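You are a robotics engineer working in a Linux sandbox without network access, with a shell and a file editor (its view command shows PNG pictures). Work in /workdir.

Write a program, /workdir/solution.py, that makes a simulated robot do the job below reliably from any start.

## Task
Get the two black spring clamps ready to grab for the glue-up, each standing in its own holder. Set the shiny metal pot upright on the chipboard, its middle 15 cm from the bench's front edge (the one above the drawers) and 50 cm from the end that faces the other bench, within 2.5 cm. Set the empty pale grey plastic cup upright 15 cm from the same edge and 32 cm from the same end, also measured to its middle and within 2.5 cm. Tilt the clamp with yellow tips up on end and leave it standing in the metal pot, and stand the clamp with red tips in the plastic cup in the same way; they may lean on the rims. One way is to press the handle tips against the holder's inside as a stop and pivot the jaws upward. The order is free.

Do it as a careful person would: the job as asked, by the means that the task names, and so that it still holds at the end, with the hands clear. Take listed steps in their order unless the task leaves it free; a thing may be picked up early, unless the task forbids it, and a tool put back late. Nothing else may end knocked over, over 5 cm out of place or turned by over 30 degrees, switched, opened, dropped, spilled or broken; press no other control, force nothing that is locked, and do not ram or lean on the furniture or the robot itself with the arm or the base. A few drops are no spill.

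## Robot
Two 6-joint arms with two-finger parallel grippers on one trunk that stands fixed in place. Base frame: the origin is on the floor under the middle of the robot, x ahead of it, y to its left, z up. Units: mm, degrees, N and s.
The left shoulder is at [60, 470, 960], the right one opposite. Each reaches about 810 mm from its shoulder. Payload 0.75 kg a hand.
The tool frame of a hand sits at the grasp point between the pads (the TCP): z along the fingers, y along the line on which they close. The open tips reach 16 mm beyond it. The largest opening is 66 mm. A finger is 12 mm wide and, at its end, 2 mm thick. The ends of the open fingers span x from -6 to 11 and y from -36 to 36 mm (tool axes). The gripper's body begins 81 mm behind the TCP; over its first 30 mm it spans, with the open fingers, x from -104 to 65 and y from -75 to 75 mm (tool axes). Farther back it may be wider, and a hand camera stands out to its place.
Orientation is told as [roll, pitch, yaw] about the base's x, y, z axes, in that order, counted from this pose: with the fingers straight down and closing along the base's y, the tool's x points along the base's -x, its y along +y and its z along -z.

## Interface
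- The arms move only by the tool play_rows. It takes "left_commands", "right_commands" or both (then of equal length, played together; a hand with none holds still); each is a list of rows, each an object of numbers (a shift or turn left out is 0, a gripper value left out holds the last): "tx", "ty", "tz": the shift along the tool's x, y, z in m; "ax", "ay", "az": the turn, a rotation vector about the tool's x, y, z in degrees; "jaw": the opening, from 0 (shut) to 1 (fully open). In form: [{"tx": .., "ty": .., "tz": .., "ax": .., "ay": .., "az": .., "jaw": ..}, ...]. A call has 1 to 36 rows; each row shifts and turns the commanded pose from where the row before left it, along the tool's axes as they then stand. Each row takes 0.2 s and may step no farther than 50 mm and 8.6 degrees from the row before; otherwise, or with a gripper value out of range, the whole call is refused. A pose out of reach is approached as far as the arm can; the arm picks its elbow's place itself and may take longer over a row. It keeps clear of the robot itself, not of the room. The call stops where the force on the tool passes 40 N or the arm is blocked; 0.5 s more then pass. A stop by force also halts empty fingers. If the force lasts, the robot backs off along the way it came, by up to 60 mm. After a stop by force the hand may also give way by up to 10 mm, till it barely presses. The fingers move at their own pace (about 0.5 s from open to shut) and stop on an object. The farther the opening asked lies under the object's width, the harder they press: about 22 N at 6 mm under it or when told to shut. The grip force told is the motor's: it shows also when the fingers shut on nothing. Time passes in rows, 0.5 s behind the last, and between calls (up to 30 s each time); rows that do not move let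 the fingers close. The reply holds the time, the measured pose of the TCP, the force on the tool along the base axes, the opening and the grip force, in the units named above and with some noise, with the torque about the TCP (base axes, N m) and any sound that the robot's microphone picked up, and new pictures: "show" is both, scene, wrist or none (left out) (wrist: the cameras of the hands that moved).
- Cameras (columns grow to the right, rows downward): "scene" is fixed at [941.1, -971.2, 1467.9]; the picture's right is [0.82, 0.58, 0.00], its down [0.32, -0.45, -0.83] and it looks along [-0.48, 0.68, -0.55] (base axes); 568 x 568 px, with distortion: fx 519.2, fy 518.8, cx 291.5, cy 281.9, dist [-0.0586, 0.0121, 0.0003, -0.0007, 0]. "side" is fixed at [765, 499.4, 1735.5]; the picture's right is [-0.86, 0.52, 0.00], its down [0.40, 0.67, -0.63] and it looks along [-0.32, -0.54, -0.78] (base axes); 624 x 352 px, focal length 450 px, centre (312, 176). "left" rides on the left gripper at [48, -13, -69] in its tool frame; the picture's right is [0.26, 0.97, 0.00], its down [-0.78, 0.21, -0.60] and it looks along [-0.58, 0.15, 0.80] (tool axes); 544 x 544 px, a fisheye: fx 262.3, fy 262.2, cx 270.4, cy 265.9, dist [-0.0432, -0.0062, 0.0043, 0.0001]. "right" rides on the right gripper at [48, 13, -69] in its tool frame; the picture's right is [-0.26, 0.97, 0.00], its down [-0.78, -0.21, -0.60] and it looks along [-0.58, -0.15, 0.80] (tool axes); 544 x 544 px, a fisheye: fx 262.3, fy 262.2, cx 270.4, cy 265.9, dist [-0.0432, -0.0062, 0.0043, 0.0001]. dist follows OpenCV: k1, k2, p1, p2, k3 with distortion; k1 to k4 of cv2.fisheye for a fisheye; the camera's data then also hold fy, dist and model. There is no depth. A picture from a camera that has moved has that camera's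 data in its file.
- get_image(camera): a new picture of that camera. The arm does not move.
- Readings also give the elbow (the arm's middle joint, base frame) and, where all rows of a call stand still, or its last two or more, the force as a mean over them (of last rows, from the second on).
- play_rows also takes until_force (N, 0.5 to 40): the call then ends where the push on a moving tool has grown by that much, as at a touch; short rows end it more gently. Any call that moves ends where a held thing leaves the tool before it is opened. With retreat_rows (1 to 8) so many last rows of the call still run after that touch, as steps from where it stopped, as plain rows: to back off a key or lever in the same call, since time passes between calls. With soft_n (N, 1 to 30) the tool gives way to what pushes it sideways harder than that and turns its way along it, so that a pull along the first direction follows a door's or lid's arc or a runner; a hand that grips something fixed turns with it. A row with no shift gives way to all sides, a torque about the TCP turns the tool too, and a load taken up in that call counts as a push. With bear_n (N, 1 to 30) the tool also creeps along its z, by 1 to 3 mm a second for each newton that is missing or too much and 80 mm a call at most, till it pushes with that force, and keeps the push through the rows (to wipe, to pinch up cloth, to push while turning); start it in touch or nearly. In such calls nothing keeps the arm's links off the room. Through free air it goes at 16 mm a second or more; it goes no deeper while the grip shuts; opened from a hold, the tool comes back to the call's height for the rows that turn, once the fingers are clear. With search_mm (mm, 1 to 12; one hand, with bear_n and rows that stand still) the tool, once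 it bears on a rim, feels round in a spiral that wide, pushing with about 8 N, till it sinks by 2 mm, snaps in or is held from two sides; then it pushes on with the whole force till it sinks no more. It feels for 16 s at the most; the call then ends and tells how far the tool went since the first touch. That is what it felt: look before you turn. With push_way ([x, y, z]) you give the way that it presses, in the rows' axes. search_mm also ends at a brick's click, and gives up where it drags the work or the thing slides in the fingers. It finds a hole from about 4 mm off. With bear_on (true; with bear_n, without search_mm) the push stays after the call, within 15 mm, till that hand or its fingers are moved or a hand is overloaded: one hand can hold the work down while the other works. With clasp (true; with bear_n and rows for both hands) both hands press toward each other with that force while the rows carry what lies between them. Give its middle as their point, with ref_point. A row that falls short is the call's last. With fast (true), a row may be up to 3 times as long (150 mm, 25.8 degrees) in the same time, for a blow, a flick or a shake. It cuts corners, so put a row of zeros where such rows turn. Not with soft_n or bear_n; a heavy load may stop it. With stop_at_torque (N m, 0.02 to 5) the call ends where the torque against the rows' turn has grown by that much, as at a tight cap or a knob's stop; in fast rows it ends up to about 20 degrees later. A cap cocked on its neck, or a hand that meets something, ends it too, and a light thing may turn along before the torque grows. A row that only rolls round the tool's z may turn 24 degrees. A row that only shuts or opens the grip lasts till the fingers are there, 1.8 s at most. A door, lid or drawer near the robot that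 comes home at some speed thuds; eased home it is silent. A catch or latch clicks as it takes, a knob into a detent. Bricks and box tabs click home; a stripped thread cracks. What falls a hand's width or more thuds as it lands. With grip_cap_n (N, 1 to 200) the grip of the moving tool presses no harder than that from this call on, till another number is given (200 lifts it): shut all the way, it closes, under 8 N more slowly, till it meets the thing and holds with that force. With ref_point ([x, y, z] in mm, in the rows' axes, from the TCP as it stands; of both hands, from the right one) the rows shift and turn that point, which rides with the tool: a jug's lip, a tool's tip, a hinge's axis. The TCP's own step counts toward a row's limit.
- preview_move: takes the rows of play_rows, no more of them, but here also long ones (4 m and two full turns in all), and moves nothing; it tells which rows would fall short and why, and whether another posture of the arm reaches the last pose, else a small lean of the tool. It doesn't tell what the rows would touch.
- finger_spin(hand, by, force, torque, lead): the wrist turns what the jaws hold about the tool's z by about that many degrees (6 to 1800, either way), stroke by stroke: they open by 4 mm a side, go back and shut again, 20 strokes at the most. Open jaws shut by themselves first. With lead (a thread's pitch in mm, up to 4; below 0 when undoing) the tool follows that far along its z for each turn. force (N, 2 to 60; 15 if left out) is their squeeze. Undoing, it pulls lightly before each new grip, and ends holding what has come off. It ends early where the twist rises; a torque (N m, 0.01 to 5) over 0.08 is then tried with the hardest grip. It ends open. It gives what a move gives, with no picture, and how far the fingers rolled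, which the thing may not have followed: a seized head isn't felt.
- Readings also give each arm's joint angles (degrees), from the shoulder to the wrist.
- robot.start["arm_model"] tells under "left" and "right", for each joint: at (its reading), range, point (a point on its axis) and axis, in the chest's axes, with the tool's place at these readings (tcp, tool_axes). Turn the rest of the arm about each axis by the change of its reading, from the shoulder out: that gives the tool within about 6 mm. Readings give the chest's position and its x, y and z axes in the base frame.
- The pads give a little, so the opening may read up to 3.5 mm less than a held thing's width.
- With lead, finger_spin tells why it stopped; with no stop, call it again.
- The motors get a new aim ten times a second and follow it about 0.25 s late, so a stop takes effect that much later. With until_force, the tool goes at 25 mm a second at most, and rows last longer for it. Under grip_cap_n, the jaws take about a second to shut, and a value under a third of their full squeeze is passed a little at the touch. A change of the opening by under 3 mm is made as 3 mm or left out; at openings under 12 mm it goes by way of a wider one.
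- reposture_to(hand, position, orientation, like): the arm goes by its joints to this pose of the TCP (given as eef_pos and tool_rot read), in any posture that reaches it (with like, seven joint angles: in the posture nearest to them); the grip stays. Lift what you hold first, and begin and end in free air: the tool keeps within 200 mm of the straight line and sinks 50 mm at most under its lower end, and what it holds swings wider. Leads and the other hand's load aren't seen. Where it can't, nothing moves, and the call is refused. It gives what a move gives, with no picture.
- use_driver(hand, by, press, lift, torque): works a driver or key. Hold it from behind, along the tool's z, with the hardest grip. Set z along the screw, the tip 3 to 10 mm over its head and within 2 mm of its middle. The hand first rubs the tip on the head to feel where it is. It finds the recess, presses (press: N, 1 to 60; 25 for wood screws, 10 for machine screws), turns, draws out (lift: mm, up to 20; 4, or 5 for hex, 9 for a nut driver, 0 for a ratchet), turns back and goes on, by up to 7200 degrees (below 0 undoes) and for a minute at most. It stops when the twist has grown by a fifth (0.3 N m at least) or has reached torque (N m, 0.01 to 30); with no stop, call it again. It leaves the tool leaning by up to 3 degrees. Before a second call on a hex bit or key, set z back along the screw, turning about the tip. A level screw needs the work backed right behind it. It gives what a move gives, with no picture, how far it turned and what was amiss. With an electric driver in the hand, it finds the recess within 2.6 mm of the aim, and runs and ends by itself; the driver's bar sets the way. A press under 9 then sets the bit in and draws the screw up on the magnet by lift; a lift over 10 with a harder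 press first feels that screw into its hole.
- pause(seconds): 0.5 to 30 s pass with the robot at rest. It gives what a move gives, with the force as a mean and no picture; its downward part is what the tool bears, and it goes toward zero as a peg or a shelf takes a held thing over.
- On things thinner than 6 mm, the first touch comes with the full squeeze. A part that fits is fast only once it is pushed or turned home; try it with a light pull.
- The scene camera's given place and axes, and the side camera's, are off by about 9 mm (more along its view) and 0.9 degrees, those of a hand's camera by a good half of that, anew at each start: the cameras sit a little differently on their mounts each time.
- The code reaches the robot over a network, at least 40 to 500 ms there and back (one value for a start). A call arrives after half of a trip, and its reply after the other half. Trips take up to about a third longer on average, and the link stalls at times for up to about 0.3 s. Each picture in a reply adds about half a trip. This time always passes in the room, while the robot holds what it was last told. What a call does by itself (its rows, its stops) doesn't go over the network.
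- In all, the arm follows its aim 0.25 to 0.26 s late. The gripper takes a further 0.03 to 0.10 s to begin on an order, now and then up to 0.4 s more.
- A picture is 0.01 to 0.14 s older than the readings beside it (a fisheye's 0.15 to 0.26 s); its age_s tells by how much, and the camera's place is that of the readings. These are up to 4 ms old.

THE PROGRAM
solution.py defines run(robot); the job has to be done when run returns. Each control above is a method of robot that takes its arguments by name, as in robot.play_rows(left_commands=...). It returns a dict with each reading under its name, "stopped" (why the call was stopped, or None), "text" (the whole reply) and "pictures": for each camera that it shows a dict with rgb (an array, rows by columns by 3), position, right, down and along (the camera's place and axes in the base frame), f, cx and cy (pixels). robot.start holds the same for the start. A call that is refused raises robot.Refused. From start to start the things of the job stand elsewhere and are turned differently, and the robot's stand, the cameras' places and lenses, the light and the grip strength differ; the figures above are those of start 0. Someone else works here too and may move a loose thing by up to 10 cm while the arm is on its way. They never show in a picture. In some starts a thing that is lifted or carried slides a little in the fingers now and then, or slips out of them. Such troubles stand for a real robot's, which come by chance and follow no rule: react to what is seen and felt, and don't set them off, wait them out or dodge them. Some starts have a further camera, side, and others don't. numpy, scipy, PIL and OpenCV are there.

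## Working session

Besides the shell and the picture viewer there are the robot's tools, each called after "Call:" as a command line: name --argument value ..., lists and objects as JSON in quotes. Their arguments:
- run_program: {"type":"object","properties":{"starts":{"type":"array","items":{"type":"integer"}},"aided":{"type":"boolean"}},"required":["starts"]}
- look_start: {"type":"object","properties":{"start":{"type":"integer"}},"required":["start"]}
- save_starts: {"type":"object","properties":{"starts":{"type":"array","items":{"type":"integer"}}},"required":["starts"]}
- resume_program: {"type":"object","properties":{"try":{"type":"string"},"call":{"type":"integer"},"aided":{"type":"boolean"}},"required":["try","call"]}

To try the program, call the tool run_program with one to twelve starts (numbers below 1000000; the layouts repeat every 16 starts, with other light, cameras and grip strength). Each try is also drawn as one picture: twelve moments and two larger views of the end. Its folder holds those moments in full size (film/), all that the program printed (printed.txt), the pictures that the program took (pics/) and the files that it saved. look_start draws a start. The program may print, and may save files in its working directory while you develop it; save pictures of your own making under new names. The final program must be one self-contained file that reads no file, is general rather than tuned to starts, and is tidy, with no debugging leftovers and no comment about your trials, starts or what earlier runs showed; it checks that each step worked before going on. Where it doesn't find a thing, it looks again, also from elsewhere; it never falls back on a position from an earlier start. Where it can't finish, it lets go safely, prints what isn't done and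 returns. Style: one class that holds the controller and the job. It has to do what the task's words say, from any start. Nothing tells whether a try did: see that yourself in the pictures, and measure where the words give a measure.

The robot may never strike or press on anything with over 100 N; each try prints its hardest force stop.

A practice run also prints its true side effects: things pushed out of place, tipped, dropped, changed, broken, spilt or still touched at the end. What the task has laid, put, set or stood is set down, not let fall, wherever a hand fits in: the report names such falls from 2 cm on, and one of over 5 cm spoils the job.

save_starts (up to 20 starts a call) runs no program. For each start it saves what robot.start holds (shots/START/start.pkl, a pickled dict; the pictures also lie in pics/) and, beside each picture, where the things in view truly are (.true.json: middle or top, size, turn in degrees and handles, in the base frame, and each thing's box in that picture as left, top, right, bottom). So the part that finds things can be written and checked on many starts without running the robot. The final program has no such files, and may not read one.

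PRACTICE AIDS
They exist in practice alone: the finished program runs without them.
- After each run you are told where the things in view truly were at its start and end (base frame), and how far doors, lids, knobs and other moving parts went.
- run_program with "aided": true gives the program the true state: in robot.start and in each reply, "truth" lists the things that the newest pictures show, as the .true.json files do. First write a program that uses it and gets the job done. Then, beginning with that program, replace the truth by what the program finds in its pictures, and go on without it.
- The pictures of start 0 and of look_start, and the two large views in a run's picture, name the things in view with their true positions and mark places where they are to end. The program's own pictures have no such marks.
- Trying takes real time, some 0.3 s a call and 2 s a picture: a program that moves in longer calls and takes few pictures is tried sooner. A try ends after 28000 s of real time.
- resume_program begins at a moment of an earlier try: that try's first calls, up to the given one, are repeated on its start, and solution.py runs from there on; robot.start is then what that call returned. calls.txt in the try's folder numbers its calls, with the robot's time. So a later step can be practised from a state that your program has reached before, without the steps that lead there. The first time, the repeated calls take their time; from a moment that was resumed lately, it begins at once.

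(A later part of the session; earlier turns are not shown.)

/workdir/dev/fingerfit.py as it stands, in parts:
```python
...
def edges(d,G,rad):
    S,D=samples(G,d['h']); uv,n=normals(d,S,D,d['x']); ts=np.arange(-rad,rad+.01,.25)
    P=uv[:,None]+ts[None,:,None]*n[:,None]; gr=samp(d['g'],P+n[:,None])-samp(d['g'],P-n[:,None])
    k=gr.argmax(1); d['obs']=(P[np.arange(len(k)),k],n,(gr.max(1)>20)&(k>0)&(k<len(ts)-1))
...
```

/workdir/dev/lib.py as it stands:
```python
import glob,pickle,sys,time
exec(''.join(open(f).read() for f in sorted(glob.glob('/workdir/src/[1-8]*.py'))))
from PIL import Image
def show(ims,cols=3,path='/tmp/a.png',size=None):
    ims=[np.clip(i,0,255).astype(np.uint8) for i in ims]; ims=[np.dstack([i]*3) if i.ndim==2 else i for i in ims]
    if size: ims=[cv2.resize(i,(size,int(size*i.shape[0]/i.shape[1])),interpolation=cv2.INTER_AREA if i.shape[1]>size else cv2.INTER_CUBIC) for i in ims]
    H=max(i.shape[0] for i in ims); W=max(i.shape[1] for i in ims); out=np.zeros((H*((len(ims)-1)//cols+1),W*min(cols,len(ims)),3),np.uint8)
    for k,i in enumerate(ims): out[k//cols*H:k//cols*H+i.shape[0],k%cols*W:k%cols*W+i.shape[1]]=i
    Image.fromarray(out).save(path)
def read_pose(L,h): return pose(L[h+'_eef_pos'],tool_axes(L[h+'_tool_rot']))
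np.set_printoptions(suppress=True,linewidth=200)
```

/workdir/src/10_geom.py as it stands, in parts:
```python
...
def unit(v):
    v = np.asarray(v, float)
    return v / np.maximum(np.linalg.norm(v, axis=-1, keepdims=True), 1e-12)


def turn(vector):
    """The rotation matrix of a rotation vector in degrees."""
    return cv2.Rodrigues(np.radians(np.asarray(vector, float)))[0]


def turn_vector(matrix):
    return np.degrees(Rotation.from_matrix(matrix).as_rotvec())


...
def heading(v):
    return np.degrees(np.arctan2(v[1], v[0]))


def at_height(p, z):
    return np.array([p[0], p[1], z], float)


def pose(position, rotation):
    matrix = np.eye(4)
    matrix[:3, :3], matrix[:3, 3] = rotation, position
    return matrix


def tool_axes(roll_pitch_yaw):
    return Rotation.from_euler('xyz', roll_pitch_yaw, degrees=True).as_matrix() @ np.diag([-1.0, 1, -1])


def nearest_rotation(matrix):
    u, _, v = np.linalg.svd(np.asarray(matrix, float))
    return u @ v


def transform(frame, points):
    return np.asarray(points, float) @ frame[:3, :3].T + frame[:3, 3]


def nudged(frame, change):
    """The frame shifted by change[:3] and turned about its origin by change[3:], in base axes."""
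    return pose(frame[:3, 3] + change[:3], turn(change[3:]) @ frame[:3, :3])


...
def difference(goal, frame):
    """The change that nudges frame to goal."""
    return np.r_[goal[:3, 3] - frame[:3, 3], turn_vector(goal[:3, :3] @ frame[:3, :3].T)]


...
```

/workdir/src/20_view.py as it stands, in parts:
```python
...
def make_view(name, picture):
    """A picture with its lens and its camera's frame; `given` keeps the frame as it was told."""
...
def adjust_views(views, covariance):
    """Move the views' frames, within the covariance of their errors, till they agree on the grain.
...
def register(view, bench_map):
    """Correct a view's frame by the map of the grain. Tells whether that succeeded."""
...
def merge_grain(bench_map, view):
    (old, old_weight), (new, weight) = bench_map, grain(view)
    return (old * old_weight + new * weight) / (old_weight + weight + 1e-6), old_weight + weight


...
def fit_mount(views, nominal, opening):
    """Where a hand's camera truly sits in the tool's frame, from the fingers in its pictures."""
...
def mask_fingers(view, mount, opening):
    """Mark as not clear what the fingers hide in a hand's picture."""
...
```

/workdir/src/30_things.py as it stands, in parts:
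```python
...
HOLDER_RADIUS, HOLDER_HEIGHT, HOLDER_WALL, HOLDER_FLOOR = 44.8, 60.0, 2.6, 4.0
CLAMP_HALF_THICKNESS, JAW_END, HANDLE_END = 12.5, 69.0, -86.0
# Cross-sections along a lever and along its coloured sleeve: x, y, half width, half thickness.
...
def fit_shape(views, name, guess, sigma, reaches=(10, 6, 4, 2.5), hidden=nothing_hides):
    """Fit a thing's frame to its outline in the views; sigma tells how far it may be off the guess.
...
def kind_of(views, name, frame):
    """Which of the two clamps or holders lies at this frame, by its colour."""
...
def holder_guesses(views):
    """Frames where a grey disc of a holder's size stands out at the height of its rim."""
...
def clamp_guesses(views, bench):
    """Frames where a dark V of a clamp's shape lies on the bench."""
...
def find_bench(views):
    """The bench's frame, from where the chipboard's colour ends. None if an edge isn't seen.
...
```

```bash
cd /workdir; python3 - <<'E'
s=open('src/30_things.py').read()
a=s.index("CLAMP_HALF_THICKNESS, JAW_END"); b=s.index("WEB = ")
s=s[:a]+'''CLAMP_HALF_THICKNESS, JAW_END, HANDLE_END = 13.0, 67.5, -86.0
# Cross-sections along a lever and along its coloured sleeve: x, y, half width, half thickness.
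LEVER = [(-82.5, 37, 3.4, 9), (-60, 30.5, 5.5, 10.8), (-40, 26.8, 7.7, 11.4), (-20, 22.7, 7.9, 11.7),
         (0, 20.4, 7.5, 11.7), (20, 20, 7.2, 11.4), (35, 19.2, 6.5, 11.3), (46, 16.2, 6.1, 11.3),
         (55, 11.8, 5.7, 9.5), (59.7, 10.8, 2, 5)]
SLEEVE = [(-86.2, 39.7, 4, 4), (-83.4, 39.8, 6.2, 8.4), (-76.3, 39.5, 6.9, 12.5), (-38.6, 37.4, 5.2, 11.5)]
PADS = (48.3, JAW_END, 6.8, 10.5)
'''+s[b:]
open('src/30_things.py','w').write(s)
E
cat > src/40_arm.py <<'E'
# -------------------------------------------------------------------------------------- arms

JOINTS = [0, 1, 3, 4, 5, 6]
# How far the joints, and the arm's foot as a whole, may truly be from where they are read.
OFFSET_SIGMA = np.array([0.6, 0.6, 0.6, 1.5, 3, 3, 2, 2, 4, 0.1, 0.1, 0.2])
LOOK_SIGMA = np.array([1, 1, 1, 0.25, 0.25, 0.25])


def make_arm(start, hand):
    model = start['arm_model'][hand]
    chest = pose(start['chest position'], nearest_rotation(np.transpose(start['chest axes'])))
    reading = pose(start[hand + '_eef_pos'], tool_axes(start[hand + '_tool_rot']))
    points = transform(chest, model['point'])[JOINTS]
    return SimpleNamespace(
        name=hand, side=1 if hand == 'left' else -1, at=np.array(model['at'])[JOINTS],
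        limits=np.array(model['range'])[JOINTS].T, points=points, shoulder=points[1],
        axes=unit(np.array(model['axis'])[JOINTS] @ chest[:3, :3].T),
        tool=chest @ pose(model['tcp'], nearest_rotation(np.transpose(model['tool_axes']))),
        command=reading, mount=None, offsets=np.zeros(12), looks=[], load=None)


def forward(arm, joints):
    """The tool's frame at these joint angles, and a point on and the axis of each joint."""
    chain, points, axes = np.eye(4), [], []
    for point, axis, change in zip(arm.points, arm.axes, joints - arm.at):
        points.append(transform(chain, point))
        axes.append(chain[:3, :3] @ axis)
        rotation = turn(axis * change)
        chain = chain @ pose(point - rotation @ point, rotation)
    return chain @ arm.tool, np.array(points), np.array(axes)


def joint_effects(points, axes, point):
    """How a frame at this point moves for one degree of each joint."""
    return np.r_[np.radians(np.cross(axes, point - points)).T, axes.T]


def offset_effects(arm, joints, point):
    """How a frame at this point moves for each of the arm's offsets."""
    _, points, axes = forward(arm, joints)
    foot = joint_effects(np.tile(arm.shoulder, (3, 1)), np.eye(3), point)
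    return np.c_[joint_effects(points, axes, point), np.eye(6)[:, :3], foot]


def foot_frame(arm):
    rotation = turn(arm.offsets[9:])
    return pose(arm.shoulder - rotation @ arm.shoulder + arm.offsets[6:9], rotation)


def true_frame(arm, joints):
    """Where the tool truly is when the joints read so."""
    return foot_frame(arm) @ forward(arm, joints + arm.offsets[:6])[0]


def inverse(arm, goal, joints):
    """The joint readings, near the given ones, that truly put the tool at the goal; or None."""
    goal, joints = np.linalg.inv(foot_frame(arm)) @ goal, joints + arm.offsets[:6]
    weights = np.array([1, 1, 1, 3, 3, 3])
    for _ in range(30):
        frame, points, axes = forward(arm, joints)
        miss = weights * difference(goal, frame)
        if np.linalg.norm(miss) < 0.2:
            return joints - arm.offsets[:6]
        effects = weights[:, None] * joint_effects(points, axes, frame[:3, 3])
        step = np.linalg.solve(effects.T @ effects + 0.01 * np.eye(6), effects.T @ miss)
        joints = joints + step * min(1, 25 / np.abs(step).max())
    return None


def learn_offsets(arm, joints, seen):
    """Refit the arm's offsets with one more sight of the tool's true frame; the newest counts most."""
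    arm.looks.append((joints, seen))
    for _ in range(2):
        matrix = np.diag(1 / OFFSET_SIGMA ** 2)
        gradient = matrix @ arm.offsets
        for age, (then, frame) in enumerate(reversed(arm.looks[-12:])):
            sigma = LOOK_SIGMA * (0.3 if age == 0 else 1.5)
            effects = offset_effects(arm, then, frame[:3, 3]) / sigma[:, None]
            matrix += effects.T @ effects
            gradient -= effects.T @ (difference(frame, true_frame(arm, then)) / sigma)
        arm.offsets = arm.offsets - np.linalg.solve(matrix, gradient)


def line(start, goal, step=20, turn_step=6):
    """Frames along the straight way to the goal, the start left out."""
    change = difference(goal, start)
    count = int(max(1, np.ceil(np.linalg.norm(change[:3]) / step), np.ceil(np.linalg.norm(change[3:]) / turn_step)))
    return [nudged(start, change * (i + 1) / count) for i in range(count)]


def joint_path(arm, joints, frames, margin=4):
    """The joint angles along these frames; None where one is out of reach or the wrist would whirl."""
    path = []
    for frame in frames:
        before, joints = joints, inverse(arm, frame, joints)
        if joints is None or np.abs(joints - before).max() > 25:
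            return None
        room = np.minimum(joints - arm.limits[0], arm.limits[1] - joints)
        room_before = np.minimum(before - arm.limits[0], arm.limits[1] - before)
        if (room < np.minimum(margin, room_before - 0.5)).any():
            return None
        path.append(joints)
    return path


def sweep(start, goal, step=4):
    """Joint angles along the even way from one posture to another, the start left out."""
    count = int(max(1, np.ceil(np.linalg.norm((goal - start) * [1.3, 1.3, 1, 0.6, 0.7, 0.6]) / step)))
    return [start + (goal - start) * (i + 1) / count for i in range(count)]


def hand_axes(pointing, closing):
    """The tool's axes with the fingers pointing so and closing along that line."""
    z = unit(pointing)
    y = unit(closing - (closing @ z) * z)
    return np.c_[np.cross(y, z), y, z]


def rows_along(start, frames):
    """The rows of play_rows that take the command from start through the frames."""
    rows = []
    for goal in frames:
        for frame in line(start, goal, 48, 8):
            step = np.linalg.inv(start) @ frame
            rows.append(dict(zip(('tx', 'ty', 'tz', 'ax', 'ay', 'az'),
                                 map(float, [*step[:3, 3] / 1000, *turn_vector(step[:3, :3])]))))
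            start = frame
    return rows


E
cat > src/60_job.py <<'E'
# ----------------------------------------------------------------------------------- the job

HOLDER_OF = {'yellow': 'pot', 'red': 'cup'}
FROM_FRONT, FROM_END = 150.0, {'pot': 500.0, 'cup': 320.0}
LYING = [15, 15, 1.5, 2, 2, 10]
UPRIGHT = [15, 15, 0.1, 0.01, 0.01, 0.01]


class Job:
    def __init__(self, robot):
        self.robot, self.state = robot, robot.start
        self.arms = {hand: make_arm(robot.start, hand) for hand in ('left', 'right')}
        self.fixed = {name: make_view(name, picture) for name, picture in robot.start['pictures'].items()
                      if name not in self.arms}
        self.map, self.bench, self.things = None, None, {}

    # ------------------------------------------------------------------------------- readings

    def joints(self, arm):
        return np.array(self.state[arm.name + '_joint angles'], float)[JOINTS]

    def reading(self, arm):
        return pose(self.state[arm.name + '_eef_pos'], tool_axes(self.state[arm.name + '_tool_rot']))

    def tool(self, arm):
        """The tool's true frame, as well as it is known."""
        return true_frame(arm, self.joints(arm))

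    def opening(self, arm):
        return self.state[arm.name + '_grip_width']

    # --------------------------------------------------------------------------------- moving

    def play(self, arm, rows, **options):
        """Play any number of rows. Tells whether all of them ran."""
        for first in range(0, len(rows), 36):
            self.state = self.robot.play_rows(**{arm.name + '_commands': rows[first:first + 36]}, **options)
            if self.state['stopped'] or 'out of reach' in self.state['text']:
                arm.command = self.reading(arm)
                return False
        return True

    def follow(self, arm, path, bias=np.zeros(6), **options):
        """Take the arm through these joint angles. Tells whether it got through."""
        frames = [nudged(forward(arm, joints)[0], bias) for joints in path]
        rows = rows_along(arm.command, frames)
        arm.command = frames[-1]
        return self.play(arm, rows, **options)

    def move(self, arm, goal, step=25, **options):
        """Move straight to a true frame."""
        path = joint_path(arm, self.joints(arm), line(self.tool(arm), goal, step))
        return path is not None and self.follow(arm, path, **options)

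    def settle(self, arm, goal, tolerance=1.5):
        """Take up what the soft joints have left of the way to the goal."""
        for _ in range(6):
            miss = difference(goal, self.tool(arm))
            if np.linalg.norm(miss[:3]) < tolerance and np.linalg.norm(miss[3:]) < tolerance:
                break
            command = nudged(arm.command, miss)
            rows, arm.command = rows_along(arm.command, [command]), command
            if not self.play(arm, rows):
                return False
        return True

    def grip(self, arm, opening, **options):
        jaw = float(np.clip(opening / OPENING, 0, 1))
        self.play(arm, [{'jaw': jaw}, {'jaw': jaw}], **options)

    # -------------------------------------------------------------------------------- looking

    def take_picture(self, arm):
        self.state = self.robot.get_image(camera=arm.name)
        view = make_view(arm.name, self.state['pictures'][arm.name])
        view.joints, view.opening = self.joints(arm), self.opening(arm)
        view.nominal_mount = np.linalg.inv(self.reading(arm)) @ view.given
        return view

    def look(self, arm):
        """A new view from a hand, placed by the grain; it also corrects the arm's offsets."""
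        view = self.take_picture(arm)
        mask_fingers(view, arm.mount, view.opening)
        view.frame = self.tool(arm) @ arm.mount
        if register(view, self.map):
            learn_offsets(arm, view.joints, view.frame @ np.linalg.inv(arm.mount))
            self.map = merge_grain(self.map, view)
        return view

    def look_fixed(self):
        """New views from the cameras that don't move."""
        views = []
        for name, old in self.fixed.items():
            self.state = self.robot.get_image(camera=name)
            views.append(make_view(name, self.state['pictures'][name]))
            views[-1].frame = old.frame
        return views

    def survey(self):
        """Look over the bench from both hands: calibrates them, maps the grain and finds the edges."""
        views = []
        for arm in self.arms.values():
            for ahead, inward, lean, yaw in ((290, 330, 12, 0), (330, 170, 22, -20), (300, 20, 25, -30)):
                goal = pose(at_height(arm.shoulder + [ahead, -arm.side * inward, 0], BENCH_Z + 200),
                            tool_axes([0, lean, -arm.side * yaw]))
                self.follow(arm, sweep(self.joints(arm), inverse(arm, goal, self.joints(arm))))
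                views.append(self.take_picture(arm))
        for arm in self.arms.values():
            own = [view for view in views if view.name == arm.name]
            arm.mount = fit_mount(own, own[-1].nominal_mount, self.opening(arm))
            for view in own:
                mask_fingers(view, arm.mount, view.opening)
                view.frame = view.given = forward(arm, view.joints)[0] @ arm.mount
        views += self.look_fixed()
        support = adjust_views(views, self.survey_covariance(views))
        self.map = (np.zeros(MAP_SIZE, np.float32),) * 2
        for view, matches in zip(views, support):
            self.map = merge_grain(self.map, view)
            if view.name in self.arms:
                arm = self.arms[view.name]
                learn_offsets(arm, view.joints, view.frame @ np.linalg.inv(arm.mount))
            else:
                self.fixed[view.name] = view
        self.bench = find_bench(views)
        return views

    def survey_covariance(self, views):
        """How the errors of the views' frames hang together: those of one hand share its offsets."""
        covariance = np.zeros((len(views), 6, len(views), 6))
        for i, a in enumerate(views):
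            if a.name not in self.arms:
                covariance[i, :, i] = np.diag([7, 7, 7, 0.6, 0.6, 0.6]) ** 2
                continue
            covariance[i, :, i] = np.diag(LOOK_SIGMA ** 2)
            for j, b in enumerate(views):
                if b.name == a.name:
                    effects = [offset_effects(self.arms[a.name], v.joints, v.frame[:3, 3]) * OFFSET_SIGMA for v in (a, b)]
                    covariance[i, :, j] += effects[0] @ effects[1].T
        return covariance.reshape(6 * len(views), -1)

    def search(self, names, views):
        """Look for things at rest on the bench anywhere in the views; gives the frames found."""
        close = [view for view in views if view.fisheye]
        guesses = [('cup', guess) for guess in holder_guesses(views)] if set(names) & set(FROM_END) else []
        guesses += [('red', guess) for guess in clamp_guesses(views, self.bench)] if set(names) & set(HOLDER_OF) else []
        best = {}
        for kind, guess in guesses:
            name = kind_of(close, kind, guess)
            if name in names:
                frame, share = fit_shape(close, name, guess, UPRIGHT if name in FROM_END else LYING)
                if share > best.get(name, (0.5, None))[0]:
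                    best[name] = share, frame
        return {name: frame for name, (_, frame) in best.items()}
E
cat > dev/harness.py <<'E'
"""Development wrapper: logs every call."""
import pickle, numpy as np, inspect
class Rec:
    def __init__(s,robot):
        s._r=robot; s.start=robot.start; s.Refused=robot.Refused; s.log=[dict(robot.start,call='start')]; s.job=None; s.f=open('trace.txt','w')
    def note(s,*a): print(*a,file=s.f,flush=True)
    def __getattr__(s,n):
        f=getattr(s._r,n)
        def g(**kw):
            r=f(**kw); e=dict(r,call=n,kw=kw,stack=[x.function for x in inspect.stack(0)[1:6] if x.function not in('run','<module>')][::-1])
            if s.job is not None: e['cmd']={h:a.command.copy() for h,a in s.job.arms.items()}
            s.log.append(e)
            h='left' if 'left_commands' in kw else 'right' if 'right_commands' in kw else None
            extra=[l[:150] for l in r['text'].split('\n') if not l.startswith(('left_','right_','chest','time','left joints','right joints','stops so'))]
            s.note(len(s.log)-1,r.get('time'),'/'.join(e['stack'][-4:]),n if h is None else f"{h[0]} n={len(kw[h+'_commands'])} {r[h+'_eef_pos']} F={r[h+'_wrist_force']} w={r[h+'_grip_width']}",kw.get('camera',''),extra or '')
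            return r
        return g
    def save(s):
        for e in s.log:
            for p in e.get('pictures',{}).values(): p['rgb']=np.asarray(p['rgb'],np.uint8)
        pickle.dump(s.log,open('log.pkl','wb'))
E
cat > solution.py <<'E'
import sys; sys.path.insert(0,'/workdir/dev')
from lib import *
from harness import Rec
def run(robot):
    r=Rec(robot); j=Job(r); r.job=j
    try:
        V=j.survey(); print('bench',j.bench[:3,3].round(1),heading(j.bench[:3,0]).round(2))
        T=j.search(['pot','cup','red','yellow'],V)
        for n,f in T.items(): print(n,f[:3,3].round(1),heading(f[:3,0]).round(1))
        for a in j.arms.values(): print(a.offsets.round(1))
    finally: r.save()
E
```

```text
(no output)
```

Call:
run_program --starts '[4,8]'

```text
start 4: the program crashed; ended at 2 s after 2 calls; force stops 0; side effects: none; picture: runs/007_start4/film.png
truly, at the start (base frame, mm): oil pot middle [433.0, -157.0, 890.0], turned -25.0 degrees; chipboard outfeed top [385.0, -105.0, 860.0], turned 90.0 degrees; mixing cup middle [504.0, 167.0, 890.0], turned 19.0 degrees; spring clamp middle [306.0, -285.0, 873.0], turned 164.0 degrees; spring clamp middle [370.0, 277.0, 872.0], turned -175.0 degrees; short lattice strip middle [572.0, 113.0, 862.0], turned 89.0 degrees; short lattice strip middle [613.0, 123.0, 862.0], turned 94.0 degrees; sanding block middle [630.0, 295.0, 875.0], turned -174.0 degrees; glue brush middle [665.0, 250.0, 865.0], turned 178.0 degrees; short lattice strip middle [654.0, 114.0, 862.0], turned 94.0 degrees; short lattice strip middle [626.0, -210.0, 867.0], turned 90.0 degrees; pencil middle [671.0, 215.0, 864.0], turned 174.0 degrees
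truly, at the end (base frame, mm): oil pot middle [433.0, -157.0, 890.0], turned -25.0 degrees; chipboard outfeed top [385.0, -105.0, 860.0], turned 90.0 degrees; mixing cup middle [504.0, 167.0, 890.0], turned 19.0 degrees; spring clamp middle [306.0, -285.0, 873.0], turned 164.0 degrees; spring clamp middle [370.0, 277.0, 872.0], turned -175.0 degrees; short lattice strip middle [572.0, 113.0, 862.0], turned 89.0 degrees; short lattice strip middle [613.0, 123.0, 862.0], turned 94.0 degrees; short lattice strip middle [654.0, 114.0, 862.0], turned 94.0 degrees; sanding block middle [630.0, 295.0, 875.0], turned -174.0 degrees; glue brush middle [665.0, 250.0, 865.0], turned 178.0 degrees; pencil middle [671.0, 215.0, 864.0], turned 174.0 degrees; short lattice strip middle [695.0, 120.0, 862.0], turned 91.0 degrees; long lattice strip middle [704.0, 12.0, 862.0], turned -178.0 degrees; glue dish middle [660.0, 385.0, 879.0], turned 90.0 degrees; short lattice strip middle [736.0, 116.0, 862.0], turned 92.0 degrees; short lattice strip middle [626.0, -210.0, 867.0], turned 90.0 degrees
Traceback (most recent call last):
  File "solution.py", line 7, in run
    V=j.survey(); print('bench',j.bench[:3,3].round(1),heading(j.bench[:3,0]).round(2))
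  File "<string>", line 856, in survey
  File "<string>", line 825, in take_picture
  File "<string>", line 769, in joints
KeyError: 'left_joint angles'

start 8: the program crashed; ended at 3 s after 2 calls; force stops 0; side effects: none; picture: runs/007_start8/film.png
truly, at the start (base frame, mm): oil pot middle [510.0, -381.0, 890.0], turned 156.0 degrees; chipboard outfeed top [435.0, -205.0, 860.0], turned 90.0 degrees; mixing cup middle [484.0, 235.0, 890.0], turned -116.0 degrees; spring clamp middle [379.0, -376.0, 873.0], turned -91.0 degrees; spring clamp middle [348.0, 172.0, 872.0], turned 90.0 degrees; short lattice strip middle [622.0, 13.0, 862.0], turned 88.0 degrees; short lattice strip middle [663.0, 23.0, 862.0], turned 94.0 degrees
truly, at the end (base frame, mm): oil pot middle [510.0, -381.0, 890.0], turned 156.0 degrees; chipboard outfeed top [435.0, -205.0, 860.0], turned 90.0 degrees; mixing cup middle [484.0, 235.0, 890.0], turned -116.0 degrees; spring clamp middle [379.0, -376.0, 873.0], turned -91.0 degrees; spring clamp middle [348.0, 172.0, 872.0], turned 90.0 degrees; short lattice strip middle [622.0, 13.0, 862.0], turned 88.0 degrees; sanding block middle [680.0, 195.0, 875.0], turned -174.0 degrees; short lattice strip middle [663.0, 23.0, 862.0], turned 94.0 degrees; glue brush middle [715.0, 150.0, 865.0], turned 178.0 degrees; pencil middle [721.0, 115.0, 864.0], turned 174.0 degrees; short lattice strip middle [704.0, 14.0, 862.0], turned 94.0 degrees; glue dish middle [710.0, 285.0, 879.0], turned 90.0 degrees
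Traceback (most recent call last):
  File "solution.py", line 7, in run
    V=j.survey(); print('bench',j.bench[:3,3].round(1),heading(j.bench[:3,0]).round(2))
  File "<string>", line 856, in survey
  File "<string>", line 825, in take_picture
  File "<string>", line 769, in joints
KeyError: 'left_joint angles'
```

```bash
cd /workdir && ls -la . src dev runs && cat src/10_geom.py src/20_view.py
```

```text
.:
total 36
drwxr-xr-x  8 agent agent 4096 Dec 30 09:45 .
drwxr-xr-x 22 root  root  4096 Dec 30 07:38 ..
drwxr-xr-x  3 agent agent 4096 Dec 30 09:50 dev
drwxr-xr-x  2 agent agent 4096 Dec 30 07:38 pics
drwxr-xr-x  7 agent agent 4096 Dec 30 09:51 runs
drwxr-xr-x 58 agent agent 4096 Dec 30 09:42 shots
-rw-r--r--  1 agent agent  456 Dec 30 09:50 solution.py
drwxr-xr-x  2 agent agent 4096 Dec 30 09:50 src
drwxr-xr-x  3 agent agent 4096 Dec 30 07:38 start0

dev:
total 52
drwxr-xr-x 3 agent agent 4096 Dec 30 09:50 .
drwxr-xr-x 8 agent agent 4096 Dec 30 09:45 ..
drwxr-xr-x 2 agent agent 4096 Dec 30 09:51 __pycache__
-rw-r--r-- 1 agent agent 5684 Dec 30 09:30 ba.py
-rw-r--r-- 1 agent agent 1534 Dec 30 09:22 cam.py
-rw-r--r-- 1 agent agent 4324 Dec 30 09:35 ctl.py
-rw-r--r-- 1 agent agent 4393 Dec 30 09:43 fingerfit.py
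-rw-r--r-- 1 agent agent 1342 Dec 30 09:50 harness.py
-rw-r--r-- 1 agent agent  852 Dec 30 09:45 lib.py
-rw-r--r-- 1 agent agent 3202 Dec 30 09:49 shapefit.py

runs:
total 28
drwxr-xr-x 7 agent agent 4096 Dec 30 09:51 .
drwxr-xr-x 8 agent agent 4096 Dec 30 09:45 ..
drwxr-xr-x 4 agent agent 4096 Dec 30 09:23 002_start5
drwxr-xr-x 4 agent agent 4096 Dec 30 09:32 003_start3
drwxr-xr-x 4 agent agent 4096 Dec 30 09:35 004_start4
drwxr-xr-x 4 agent agent 4096 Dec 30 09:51 007_start4
drwxr-xr-x 4 agent agent 4096 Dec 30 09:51 007_start8

src:
total 60
drwxr-xr-x 2 agent agent  4096 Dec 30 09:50 .
drwxr-xr-x 8 agent agent  4096 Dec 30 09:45 ..
-rw-r--r-- 1 agent agent  2934 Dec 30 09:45 10_geom.py
-rw-r--r-- 1 agent agent 12814 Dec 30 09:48 20_view.py
-rw-r--r-- 1 agent agent 12546 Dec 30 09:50 30_things.py
-rw-r--r-- 1 agent agent  5765 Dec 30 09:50 40_arm.py
-rw-r--r-- 1 agent agent  7388 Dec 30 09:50 60_job.py
"""Set a pot and a cup at their places on the bench and stand a spring clamp in each.

The arms' readings are too rough for this, so the chipboard's grain serves as the reference: a
survey maps it, and each later picture of a hand's camera is matched to that map, which tells
where the hand truly is. Things are found by their outlines. Units are mm and degrees.
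"""
from types import SimpleNamespace

import cv2
import numpy as np
from scipy.ndimage import map_coordinates
from scipy.spatial.transform import Rotation

UP = np.array([0.0, 0.0, 1.0])
BENCH_Z = 860.0


# ---------------------------------------------------------------------------------- geometry

def unit(v):
    v = np.asarray(v, float)
    return v / np.maximum(np.linalg.norm(v, axis=-1, keepdims=True), 1e-12)


def turn(vector):
    """The rotation matrix of a rotation vector in degrees."""
    return cv2.Rodrigues(np.radians(np.asarray(vector, float)))[0]


def turn_vector(matrix):
    return np.degrees(Rotation.from_matrix(matrix).as_rotvec())


def angle_between(a, b):
    return np.degrees(np.arccos(np.clip(unit(a) @ unit(b), -1, 1)))


def level(degrees):
    """The level unit vector with that heading."""
    return np.array([np.cos(np.radians(degrees)), np.sin(np.radians(degrees)), 0.0])


def heading(v):
    return np.degrees(np.arctan2(v[1], v[0]))


def at_height(p, z):
    return np.array([p[0], p[1], z], float)


def pose(position, rotation):
    matrix = np.eye(4)
    matrix[:3, :3], matrix[:3, 3] = rotation, position
    return matrix


def tool_axes(roll_pitch_yaw):
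    return Rotation.from_euler('xyz', roll_pitch_yaw, degrees=True).as_matrix() @ np.diag([-1.0, 1, -1])


def nearest_rotation(matrix):
    u, _, v = np.linalg.svd(np.asarray(matrix, float))
    return u @ v


def transform(frame, points):
    return np.asarray(points, float) @ frame[:3, :3].T + frame[:3, 3]


def nudged(frame, change):
    """The frame shifted by change[:3] and turned about its origin by change[3:], in base axes."""
    return pose(frame[:3, 3] + change[:3], turn(change[3:]) @ frame[:3, :3])


def shifted(frame, shift):
    return pose(frame[:3, 3] + shift, frame[:3, :3])


def difference(goal, frame):
    """The change that nudges frame to goal."""
    return np.r_[goal[:3, 3] - frame[:3, 3], turn_vector(goal[:3, :3] @ frame[:3, :3].T)]


def jacobian(function, x, step=1e-3):
    value = function(x)
    return value, np.stack([(function(x + step * e) - value) / step for e in np.eye(len(x))], -1)


def robust_fit(residuals, x, sigma, scale, rounds=4):
    """Gauss-Newton on residuals in pixels, heeding outliers little; x has a prior of 0 +- sigma."""
    prior = 1 / np.asarray(sigma, float) ** 2
    for _ in range(rounds):
        r, j = jacobian(residuals, x)
        weighted = j / (1 + (r[:, None] / scale) ** 2) ** 2
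        x = x - np.linalg.solve(weighted.T @ j + np.diag(prior), weighted.T @ r + prior * x)
    return x


# ----------------------------------------------------------------------------------- cameras

def make_view(name, picture):
    """A picture with its lens and its camera's frame; `given` keeps the frame as it was told."""
    axes = nearest_rotation(np.transpose([picture['right'], picture['down'], picture['along']]))
    frame = pose(picture['position'], axes)
    rgb = np.asarray(picture['rgb'], np.float32)
    view = SimpleNamespace(
        name=name, rgb=rgb, frame=frame, given=frame, fisheye=picture.get('model') == 'fisheye',
        focal=np.array([picture['f'], picture.get('fy', picture['f'])], float),
        centre=np.array([picture['cx'], picture['cy']], float),
        dist=np.array(picture.get('dist', np.zeros(5)), float), clear=np.ones(rgb.shape[:2], np.uint8))
    red, green, blue = np.moveaxis(blur(rgb, 0.7), -1, 0)
    view.looks = {'black': -red / 2, 'red': red - green, 'yellow': green - blue, 'grey': blue - green}
    if view.fisheye:
        rows, columns = np.indices(rgb.shape[:2])
        view.clear[np.hypot(columns - view.centre[0], rows - view.centre[1]) > 1.02 * view.focal[0]] = 0
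    return view


def project(view, points, frame=None):
    frame = view.frame if frame is None else frame
    x, y, z = np.moveaxis((points - frame[:3, 3]) @ frame[:3, :3], -1, 0)
    k = view.dist
    if view.fisheye:
        radius = np.maximum(np.hypot(x, y), 1e-9)
        theta = np.minimum(np.arctan2(radius, z), 1.6)
        scale = theta * np.polyval([k[3], k[2], k[1], k[0], 1], theta * theta) / radius
        x, y = x * scale, y * scale
    else:
        z = np.maximum(z, np.hypot(x, y) / 1.5 + 1e-9)
        x, y = x / z, y / z
        r2 = x * x + y * y
        scale = np.polyval([k[4], k[1], k[0], 1], r2)
        x, y = (x * scale + 2 * k[2] * x * y + k[3] * (r2 + 2 * x * x),
                y * scale + 2 * k[3] * x * y + k[2] * (r2 + 2 * y * y))
    return np.stack([x, y], -1) * view.focal + view.centre


def sample(image, pixels, order=1):
    return map_coordinates(image, [pixels[..., 1], pixels[..., 0]], order=order, mode='constant')


def blur(image, sigma):
    return cv2.GaussianBlur(image, (0, 0), sigma)


def ramp(values, low, high):
    return np.clip((values - low) / (high - low), 0, 1)


def find_edges(image, pixels, normals, reach):
    """Search along each normal for the steepest fall of the image; gives the offsets and falls."""
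    offsets = np.arange(-reach - 1, reach + 1.01, 0.5)
    profile = sample(image, pixels[:, None] + offsets[:, None] * normals[:, None])
    fall = profile[:, :-4] - profile[:, 4:]
    best = np.clip(fall.argmax(1), 1, fall.shape[1] - 2)
    before, peak, after = (fall[np.arange(len(best)), best + i] for i in (-1, 0, 1))
    fine = 0.25 * (before - after) / np.minimum(before - 2 * peak + after, -1e-6)
    return offsets[best + 2] + np.clip(fine, -0.5, 0.5), peak * (peak >= np.maximum(before, after))


# ----------------------------------------------------------------------------- the bench's map

MAP_CORNER = np.array([120.0, -760.0])
MAP_SIZE = (600, 1320)


def map_points(z, step=1):
    """The points of the map's grid on a level plane: rows run along x, columns along y."""
    rows, columns = np.mgrid[0:MAP_SIZE[0]:step, 0:MAP_SIZE[1]:step]
    return np.stack([rows + MAP_CORNER[0], columns + MAP_CORNER[1], np.full(rows.shape, z)], -1)


def overhead(view, images, z, step=1):
    """The images of a view laid on a level plane, and for each point how finely it is seen."""
    points = map_points(z, 4)
    rays = points - view.frame[:3, 3]
    detail = view.focal[0] * np.maximum(-rays[..., 2], 0) / (rays * rays).sum(-1)
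    coarse = np.dstack([project(view, points), detail]).astype(np.float32)
    rows, columns = np.mgrid[0:MAP_SIZE[0]:step, 0:MAP_SIZE[1]:step].astype(np.float32) / 4
    fine = cv2.remap(coarse, columns, rows, cv2.INTER_LINEAR, borderMode=cv2.BORDER_REPLICATE)
    laid = [cv2.remap(image.astype(np.float32), fine[..., 0], fine[..., 1], cv2.INTER_LINEAR)
            for image in [*images, view.clear]]
    return (*laid[:-1], fine[..., 2] * (laid[-1] > 0.99))


def chipboard(view):
    """Which pixels have the chipboard's colour."""
    red, green, blue = np.moveaxis(blur(view.rgb, 1.0), -1, 0)
    return (red > 70) & (green > 0.68 * red) & (blue < 0.9 * green) & (blue > 0.2 * green)


def grain(view):
    """The chipboard's grain as seen from above, in even contrast, and the weight of each point."""
    board = cv2.erode(chipboard(view).astype(np.uint8), np.ones((7, 7), np.uint8))
    shade, board, detail = overhead(view, [np.log(view.rgb[..., 2] + view.rgb[..., 1] / 2 + 10), board], BENCH_Z)
    valid = ((board > 0.99) & (detail > 0.08)).astype(np.float32)

    def mean(image, sigma):
        return blur(image * valid, sigma) / (blur(valid, sigma) + 1e-4)

    band = mean(shade, 1) - mean(shade, 4)
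    return valid * band / (np.sqrt(mean(band * band, 8)) + 0.002), valid * np.minimum(detail, 1.5) ** 2


def match_grain(first, second, reach, step=28, half=22):
    """Points of the bench in one map of grain, and where they lie in another."""
    (a, weight_a), (b, weight_b) = first, second
    cover = cv2.blur((weight_a > 0).astype(np.float32), (2 * half,) * 2) * \
        cv2.blur((weight_b > 0).astype(np.float32), (2 * half,) * 2)
    b = np.pad(b, reach)
    pairs = []
    for i, j in half + step * np.argwhere(cover[half:-half:step, half:-half:step] > 0.5):
        score = cv2.matchTemplate(b[i - half:i + half + 2 * reach, j - half:j + half + 2 * reach],
                                  a[i - half:i + half, j - half:j + half], cv2.TM_CCORR)
        p, q = np.unravel_index(score.argmax(), score.shape)
        peak = score[p, q]
        if peak < 0.15 * cover[i, j] * (2 * half) ** 2 or not (0 < p < 2 * reach and 0 < q < 2 * reach):
            continue
        fine = [0.5 * (low - high) / min(low - 2 * peak + high, -1e-6)
                for low, high in ((score[p - 1, q], score[p + 1, q]), (score[p, q - 1], score[p, q + 1]))]
        score[max(p - 3, 0):p + 4, max(q - 3, 0):q + 4] = 0
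        if score.max() < 0.8 * peak:
            pairs.append([[i, j], [i + p + fine[0] - reach, j + q + fine[1] - reach]])
    pairs = np.reshape(pairs, (-1, 2, 2)) + MAP_CORNER - 0.5
    return np.concatenate([pairs, np.full((len(pairs), 2, 1), BENCH_Z)], -1).transpose(1, 0, 2)


def bearings(frame, points):
    return unit(points - frame[:3, 3]) @ frame[:3, :3]


def on_bench(frame, directions):
    rays = directions @ frame[:3, :3].T
    return frame[:3, 3] + rays * (BENCH_Z - frame[2, 3]) / rays[:, 2:]


def adjust_views(views, covariance):
    """Move the views' frames, within the covariance of their errors, till they agree on the grain.

    Gives for each view how many matches bear it out."""
    prior = np.linalg.inv(covariance)
    x = np.concatenate([difference(v.frame, v.given) for v in views])
    support = np.zeros(len(views))
    for reach, scales in ((50, (30, 15, 8, 4, 2, 2)), (12, (3, 1.5, 1)), (5, (1, 1))):
        grains = [grain(view) for view in views]
        links = []
        for i, j in zip(*np.triu_indices(len(views), 1)):
            here, there = match_grain(grains[i], grains[j], reach, step=40)
            if len(here) >= 4:
                links.append((i, j, bearings(views[i].frame, here), bearings(views[j].frame, there)))
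        for scale in scales:
            matrix, gradient, support = prior.copy(), prior @ x, np.zeros(len(views))
            for i, j, seen_i, seen_j in links:
                def misses(change):
                    a, b = nudged(views[i].given, change[:6]), nudged(views[j].given, change[6:])
                    return np.c_[(bearings(a, on_bench(b, seen_j)) - seen_i) * views[i].focal[0],
                                 (bearings(b, on_bench(a, seen_i)) - seen_j) * views[j].focal[0]] / 2

                index = np.r_[6 * i:6 * i + 6, 6 * j:6 * j + 6]
                r, slope = jacobian(misses, x[index])
                miss = np.linalg.norm(r, axis=1)
                weighted = slope / (1 + (miss[:, None, None] / scale) ** 2) ** 2
                matrix[np.ix_(index, index)] += np.einsum('nki,nkj->ij', weighted, slope)
                gradient[index] += np.einsum('nki,nk->i', weighted, r)
                support[[i, j]] += (miss < 1).sum()
            x = x - np.linalg.solve(matrix, gradient)
        for view, change in zip(views, x.reshape(-1, 6)):
            view.frame = nudged(view.given, change)
    return support


def register(view, bench_map):
    """Correct a view's frame by the map of the grain. Tells whether that succeeded."""
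    guess, x = view.frame, np.zeros(6)
    for reach, scales in ((36, (20, 10, 5, 2)), (8, (3, 1)), (4, (1,))):
        here, there = match_grain(grain(view), bench_map, reach, step=20)
        seen = bearings(view.frame, here)

        def misses(change):
            return (bearings(nudged(guess, change), there) - seen).ravel() * view.focal[0]

        for scale in scales:
            x = robust_fit(misses, x, [10, 10, 10, 3, 3, 3], scale, rounds=3)
        view.frame = nudged(guess, x)
    good = np.linalg.norm(misses(x).reshape(-1, 3), axis=1) < 1.2
    view.stat = (int(good.sum()), len(good), x.round(1))
    if good.sum() < 12 or good.mean() < 0.6:
        view.frame = guess
        return False
    return True


def merge_grain(bench_map, view):
    (old, old_weight), (new, weight) = bench_map, grain(view)
    return (old * old_weight + new * weight) / (old_weight + weight + 1e-6), old_weight + weight


# ----------------------------------------------------------------------------------- fingers

# The outlines of the right hand's open fingers as its camera sees them, in the tool's frame.
# The left hand is its mirror image.
FINGERS = np.array([[[14.6, 40.3, -4.2], [9.3, 33.2, 17.4], [-0.8, 33, 16.9], [-4.9, 33, -24.5]],
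                    [[-6.5, -33, -10.3], [-0.8, -33, 16.9], [9.3, -33.2, 17.4], [14.9, -41.1, -6.8]]])
OPENING = 66.0


def finger_outlines(hand, opening):
    outlines = FINGERS - np.array([1, -1])[:, None, None] * [0, (OPENING - opening) / 2, 0]
    return outlines if hand == 'right' else outlines[::-1, ::-1] * [1, -1, 1]


def fit_mount(views, nominal, opening):
    """Where a hand's camera truly sits in the tool's frame, from the fingers in its pictures."""
    view = views[0]
    darkness = -blur(np.mean([v.rgb[..., 0] for v in views], 0), 0.8)
    outlines = finger_outlines(view.name, opening)
    starts, spans = outlines[:, :-1].reshape(-1, 3), np.diff(outlines, axis=1).reshape(-1, 3)
    counts = (np.linalg.norm(spans, axis=1) / 2.2).astype(int)
    along = np.repeat(spans, counts, 0)
    points = np.repeat(starts, counts, 0) + along * np.concatenate([np.linspace(0.12, 0.88, n) for n in counts])[:, None]

    def outline(change):
        frame = nudged(nominal, change)
        pixels = project(view, points, frame)
        tangents = unit(project(view, points + 0.01 * along, frame) - pixels)
        return pixels, tangents[:, ::-1] * [-1, 1]

    shifts = np.mgrid[-56:57:2, -40:41:2].reshape(2, -1).T[:, None, ::-1]
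    best = (-np.inf, None)
    for depth in range(-20, 21, 2):
        pixels, normals = outline(np.r_[nominal[:3, 2] * depth, 0, 0, 0])
        fall = sample(darkness, pixels + shifts - 3 * normals, 0) - sample(darkness, pixels + shifts + 3 * normals, 0)
        score = np.clip(fall, -50, 80).sum(1)
        if score.max() > best[0]:
            best = score.max(), pixels + shifts[score.argmax()]
    sigma = [6, 6, 6, 0.4, 0.4, 0.4]
    x = robust_fit(lambda change: (outline(change)[0] - best[1]).ravel(), np.zeros(6), sigma, 100)
    for reach in (6, 4, 2, 2):
        pixels, normals = outline(x)
        offsets, falls = find_edges(darkness, pixels, normals, reach)
        edges = pixels + offsets[:, None] * normals

        def misses(change):
            return ((outline(change)[0] - edges) * normals).sum(1) * (falls > 12) * 2

        x = robust_fit(misses, x, sigma, reach)
    found = (falls > 12) & (np.abs(misses(x)) < 2)
    return nudged(nominal, x) if found.mean() > 0.6 else None


def mask_fingers(view, mount, opening):
    """Mark as not clear what the fingers hide in a hand's picture."""
    for outline in finger_outlines(view.name, opening):
        if outline[0, 0] < outline[-1, 0]:
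            outline = outline[::-1]
        top, tip, corner, heel = project(view, outline, mount)
        outward = np.sign(outline[0, 1])
        knuckle = project(view, outline[0] + [9, 22 * outward, -22], mount)
        far = [corner + 600 * unit(heel - corner), [272 + 600 * outward, 900], knuckle + 600 * unit(knuckle - top)]
        polygon = np.int32([knuckle, top, tip, corner, heel, *far])
        cv2.fillPoly(view.clear, [polygon], 0)
        cv2.polylines(view.clear, [polygon], True, 0, 8)
```

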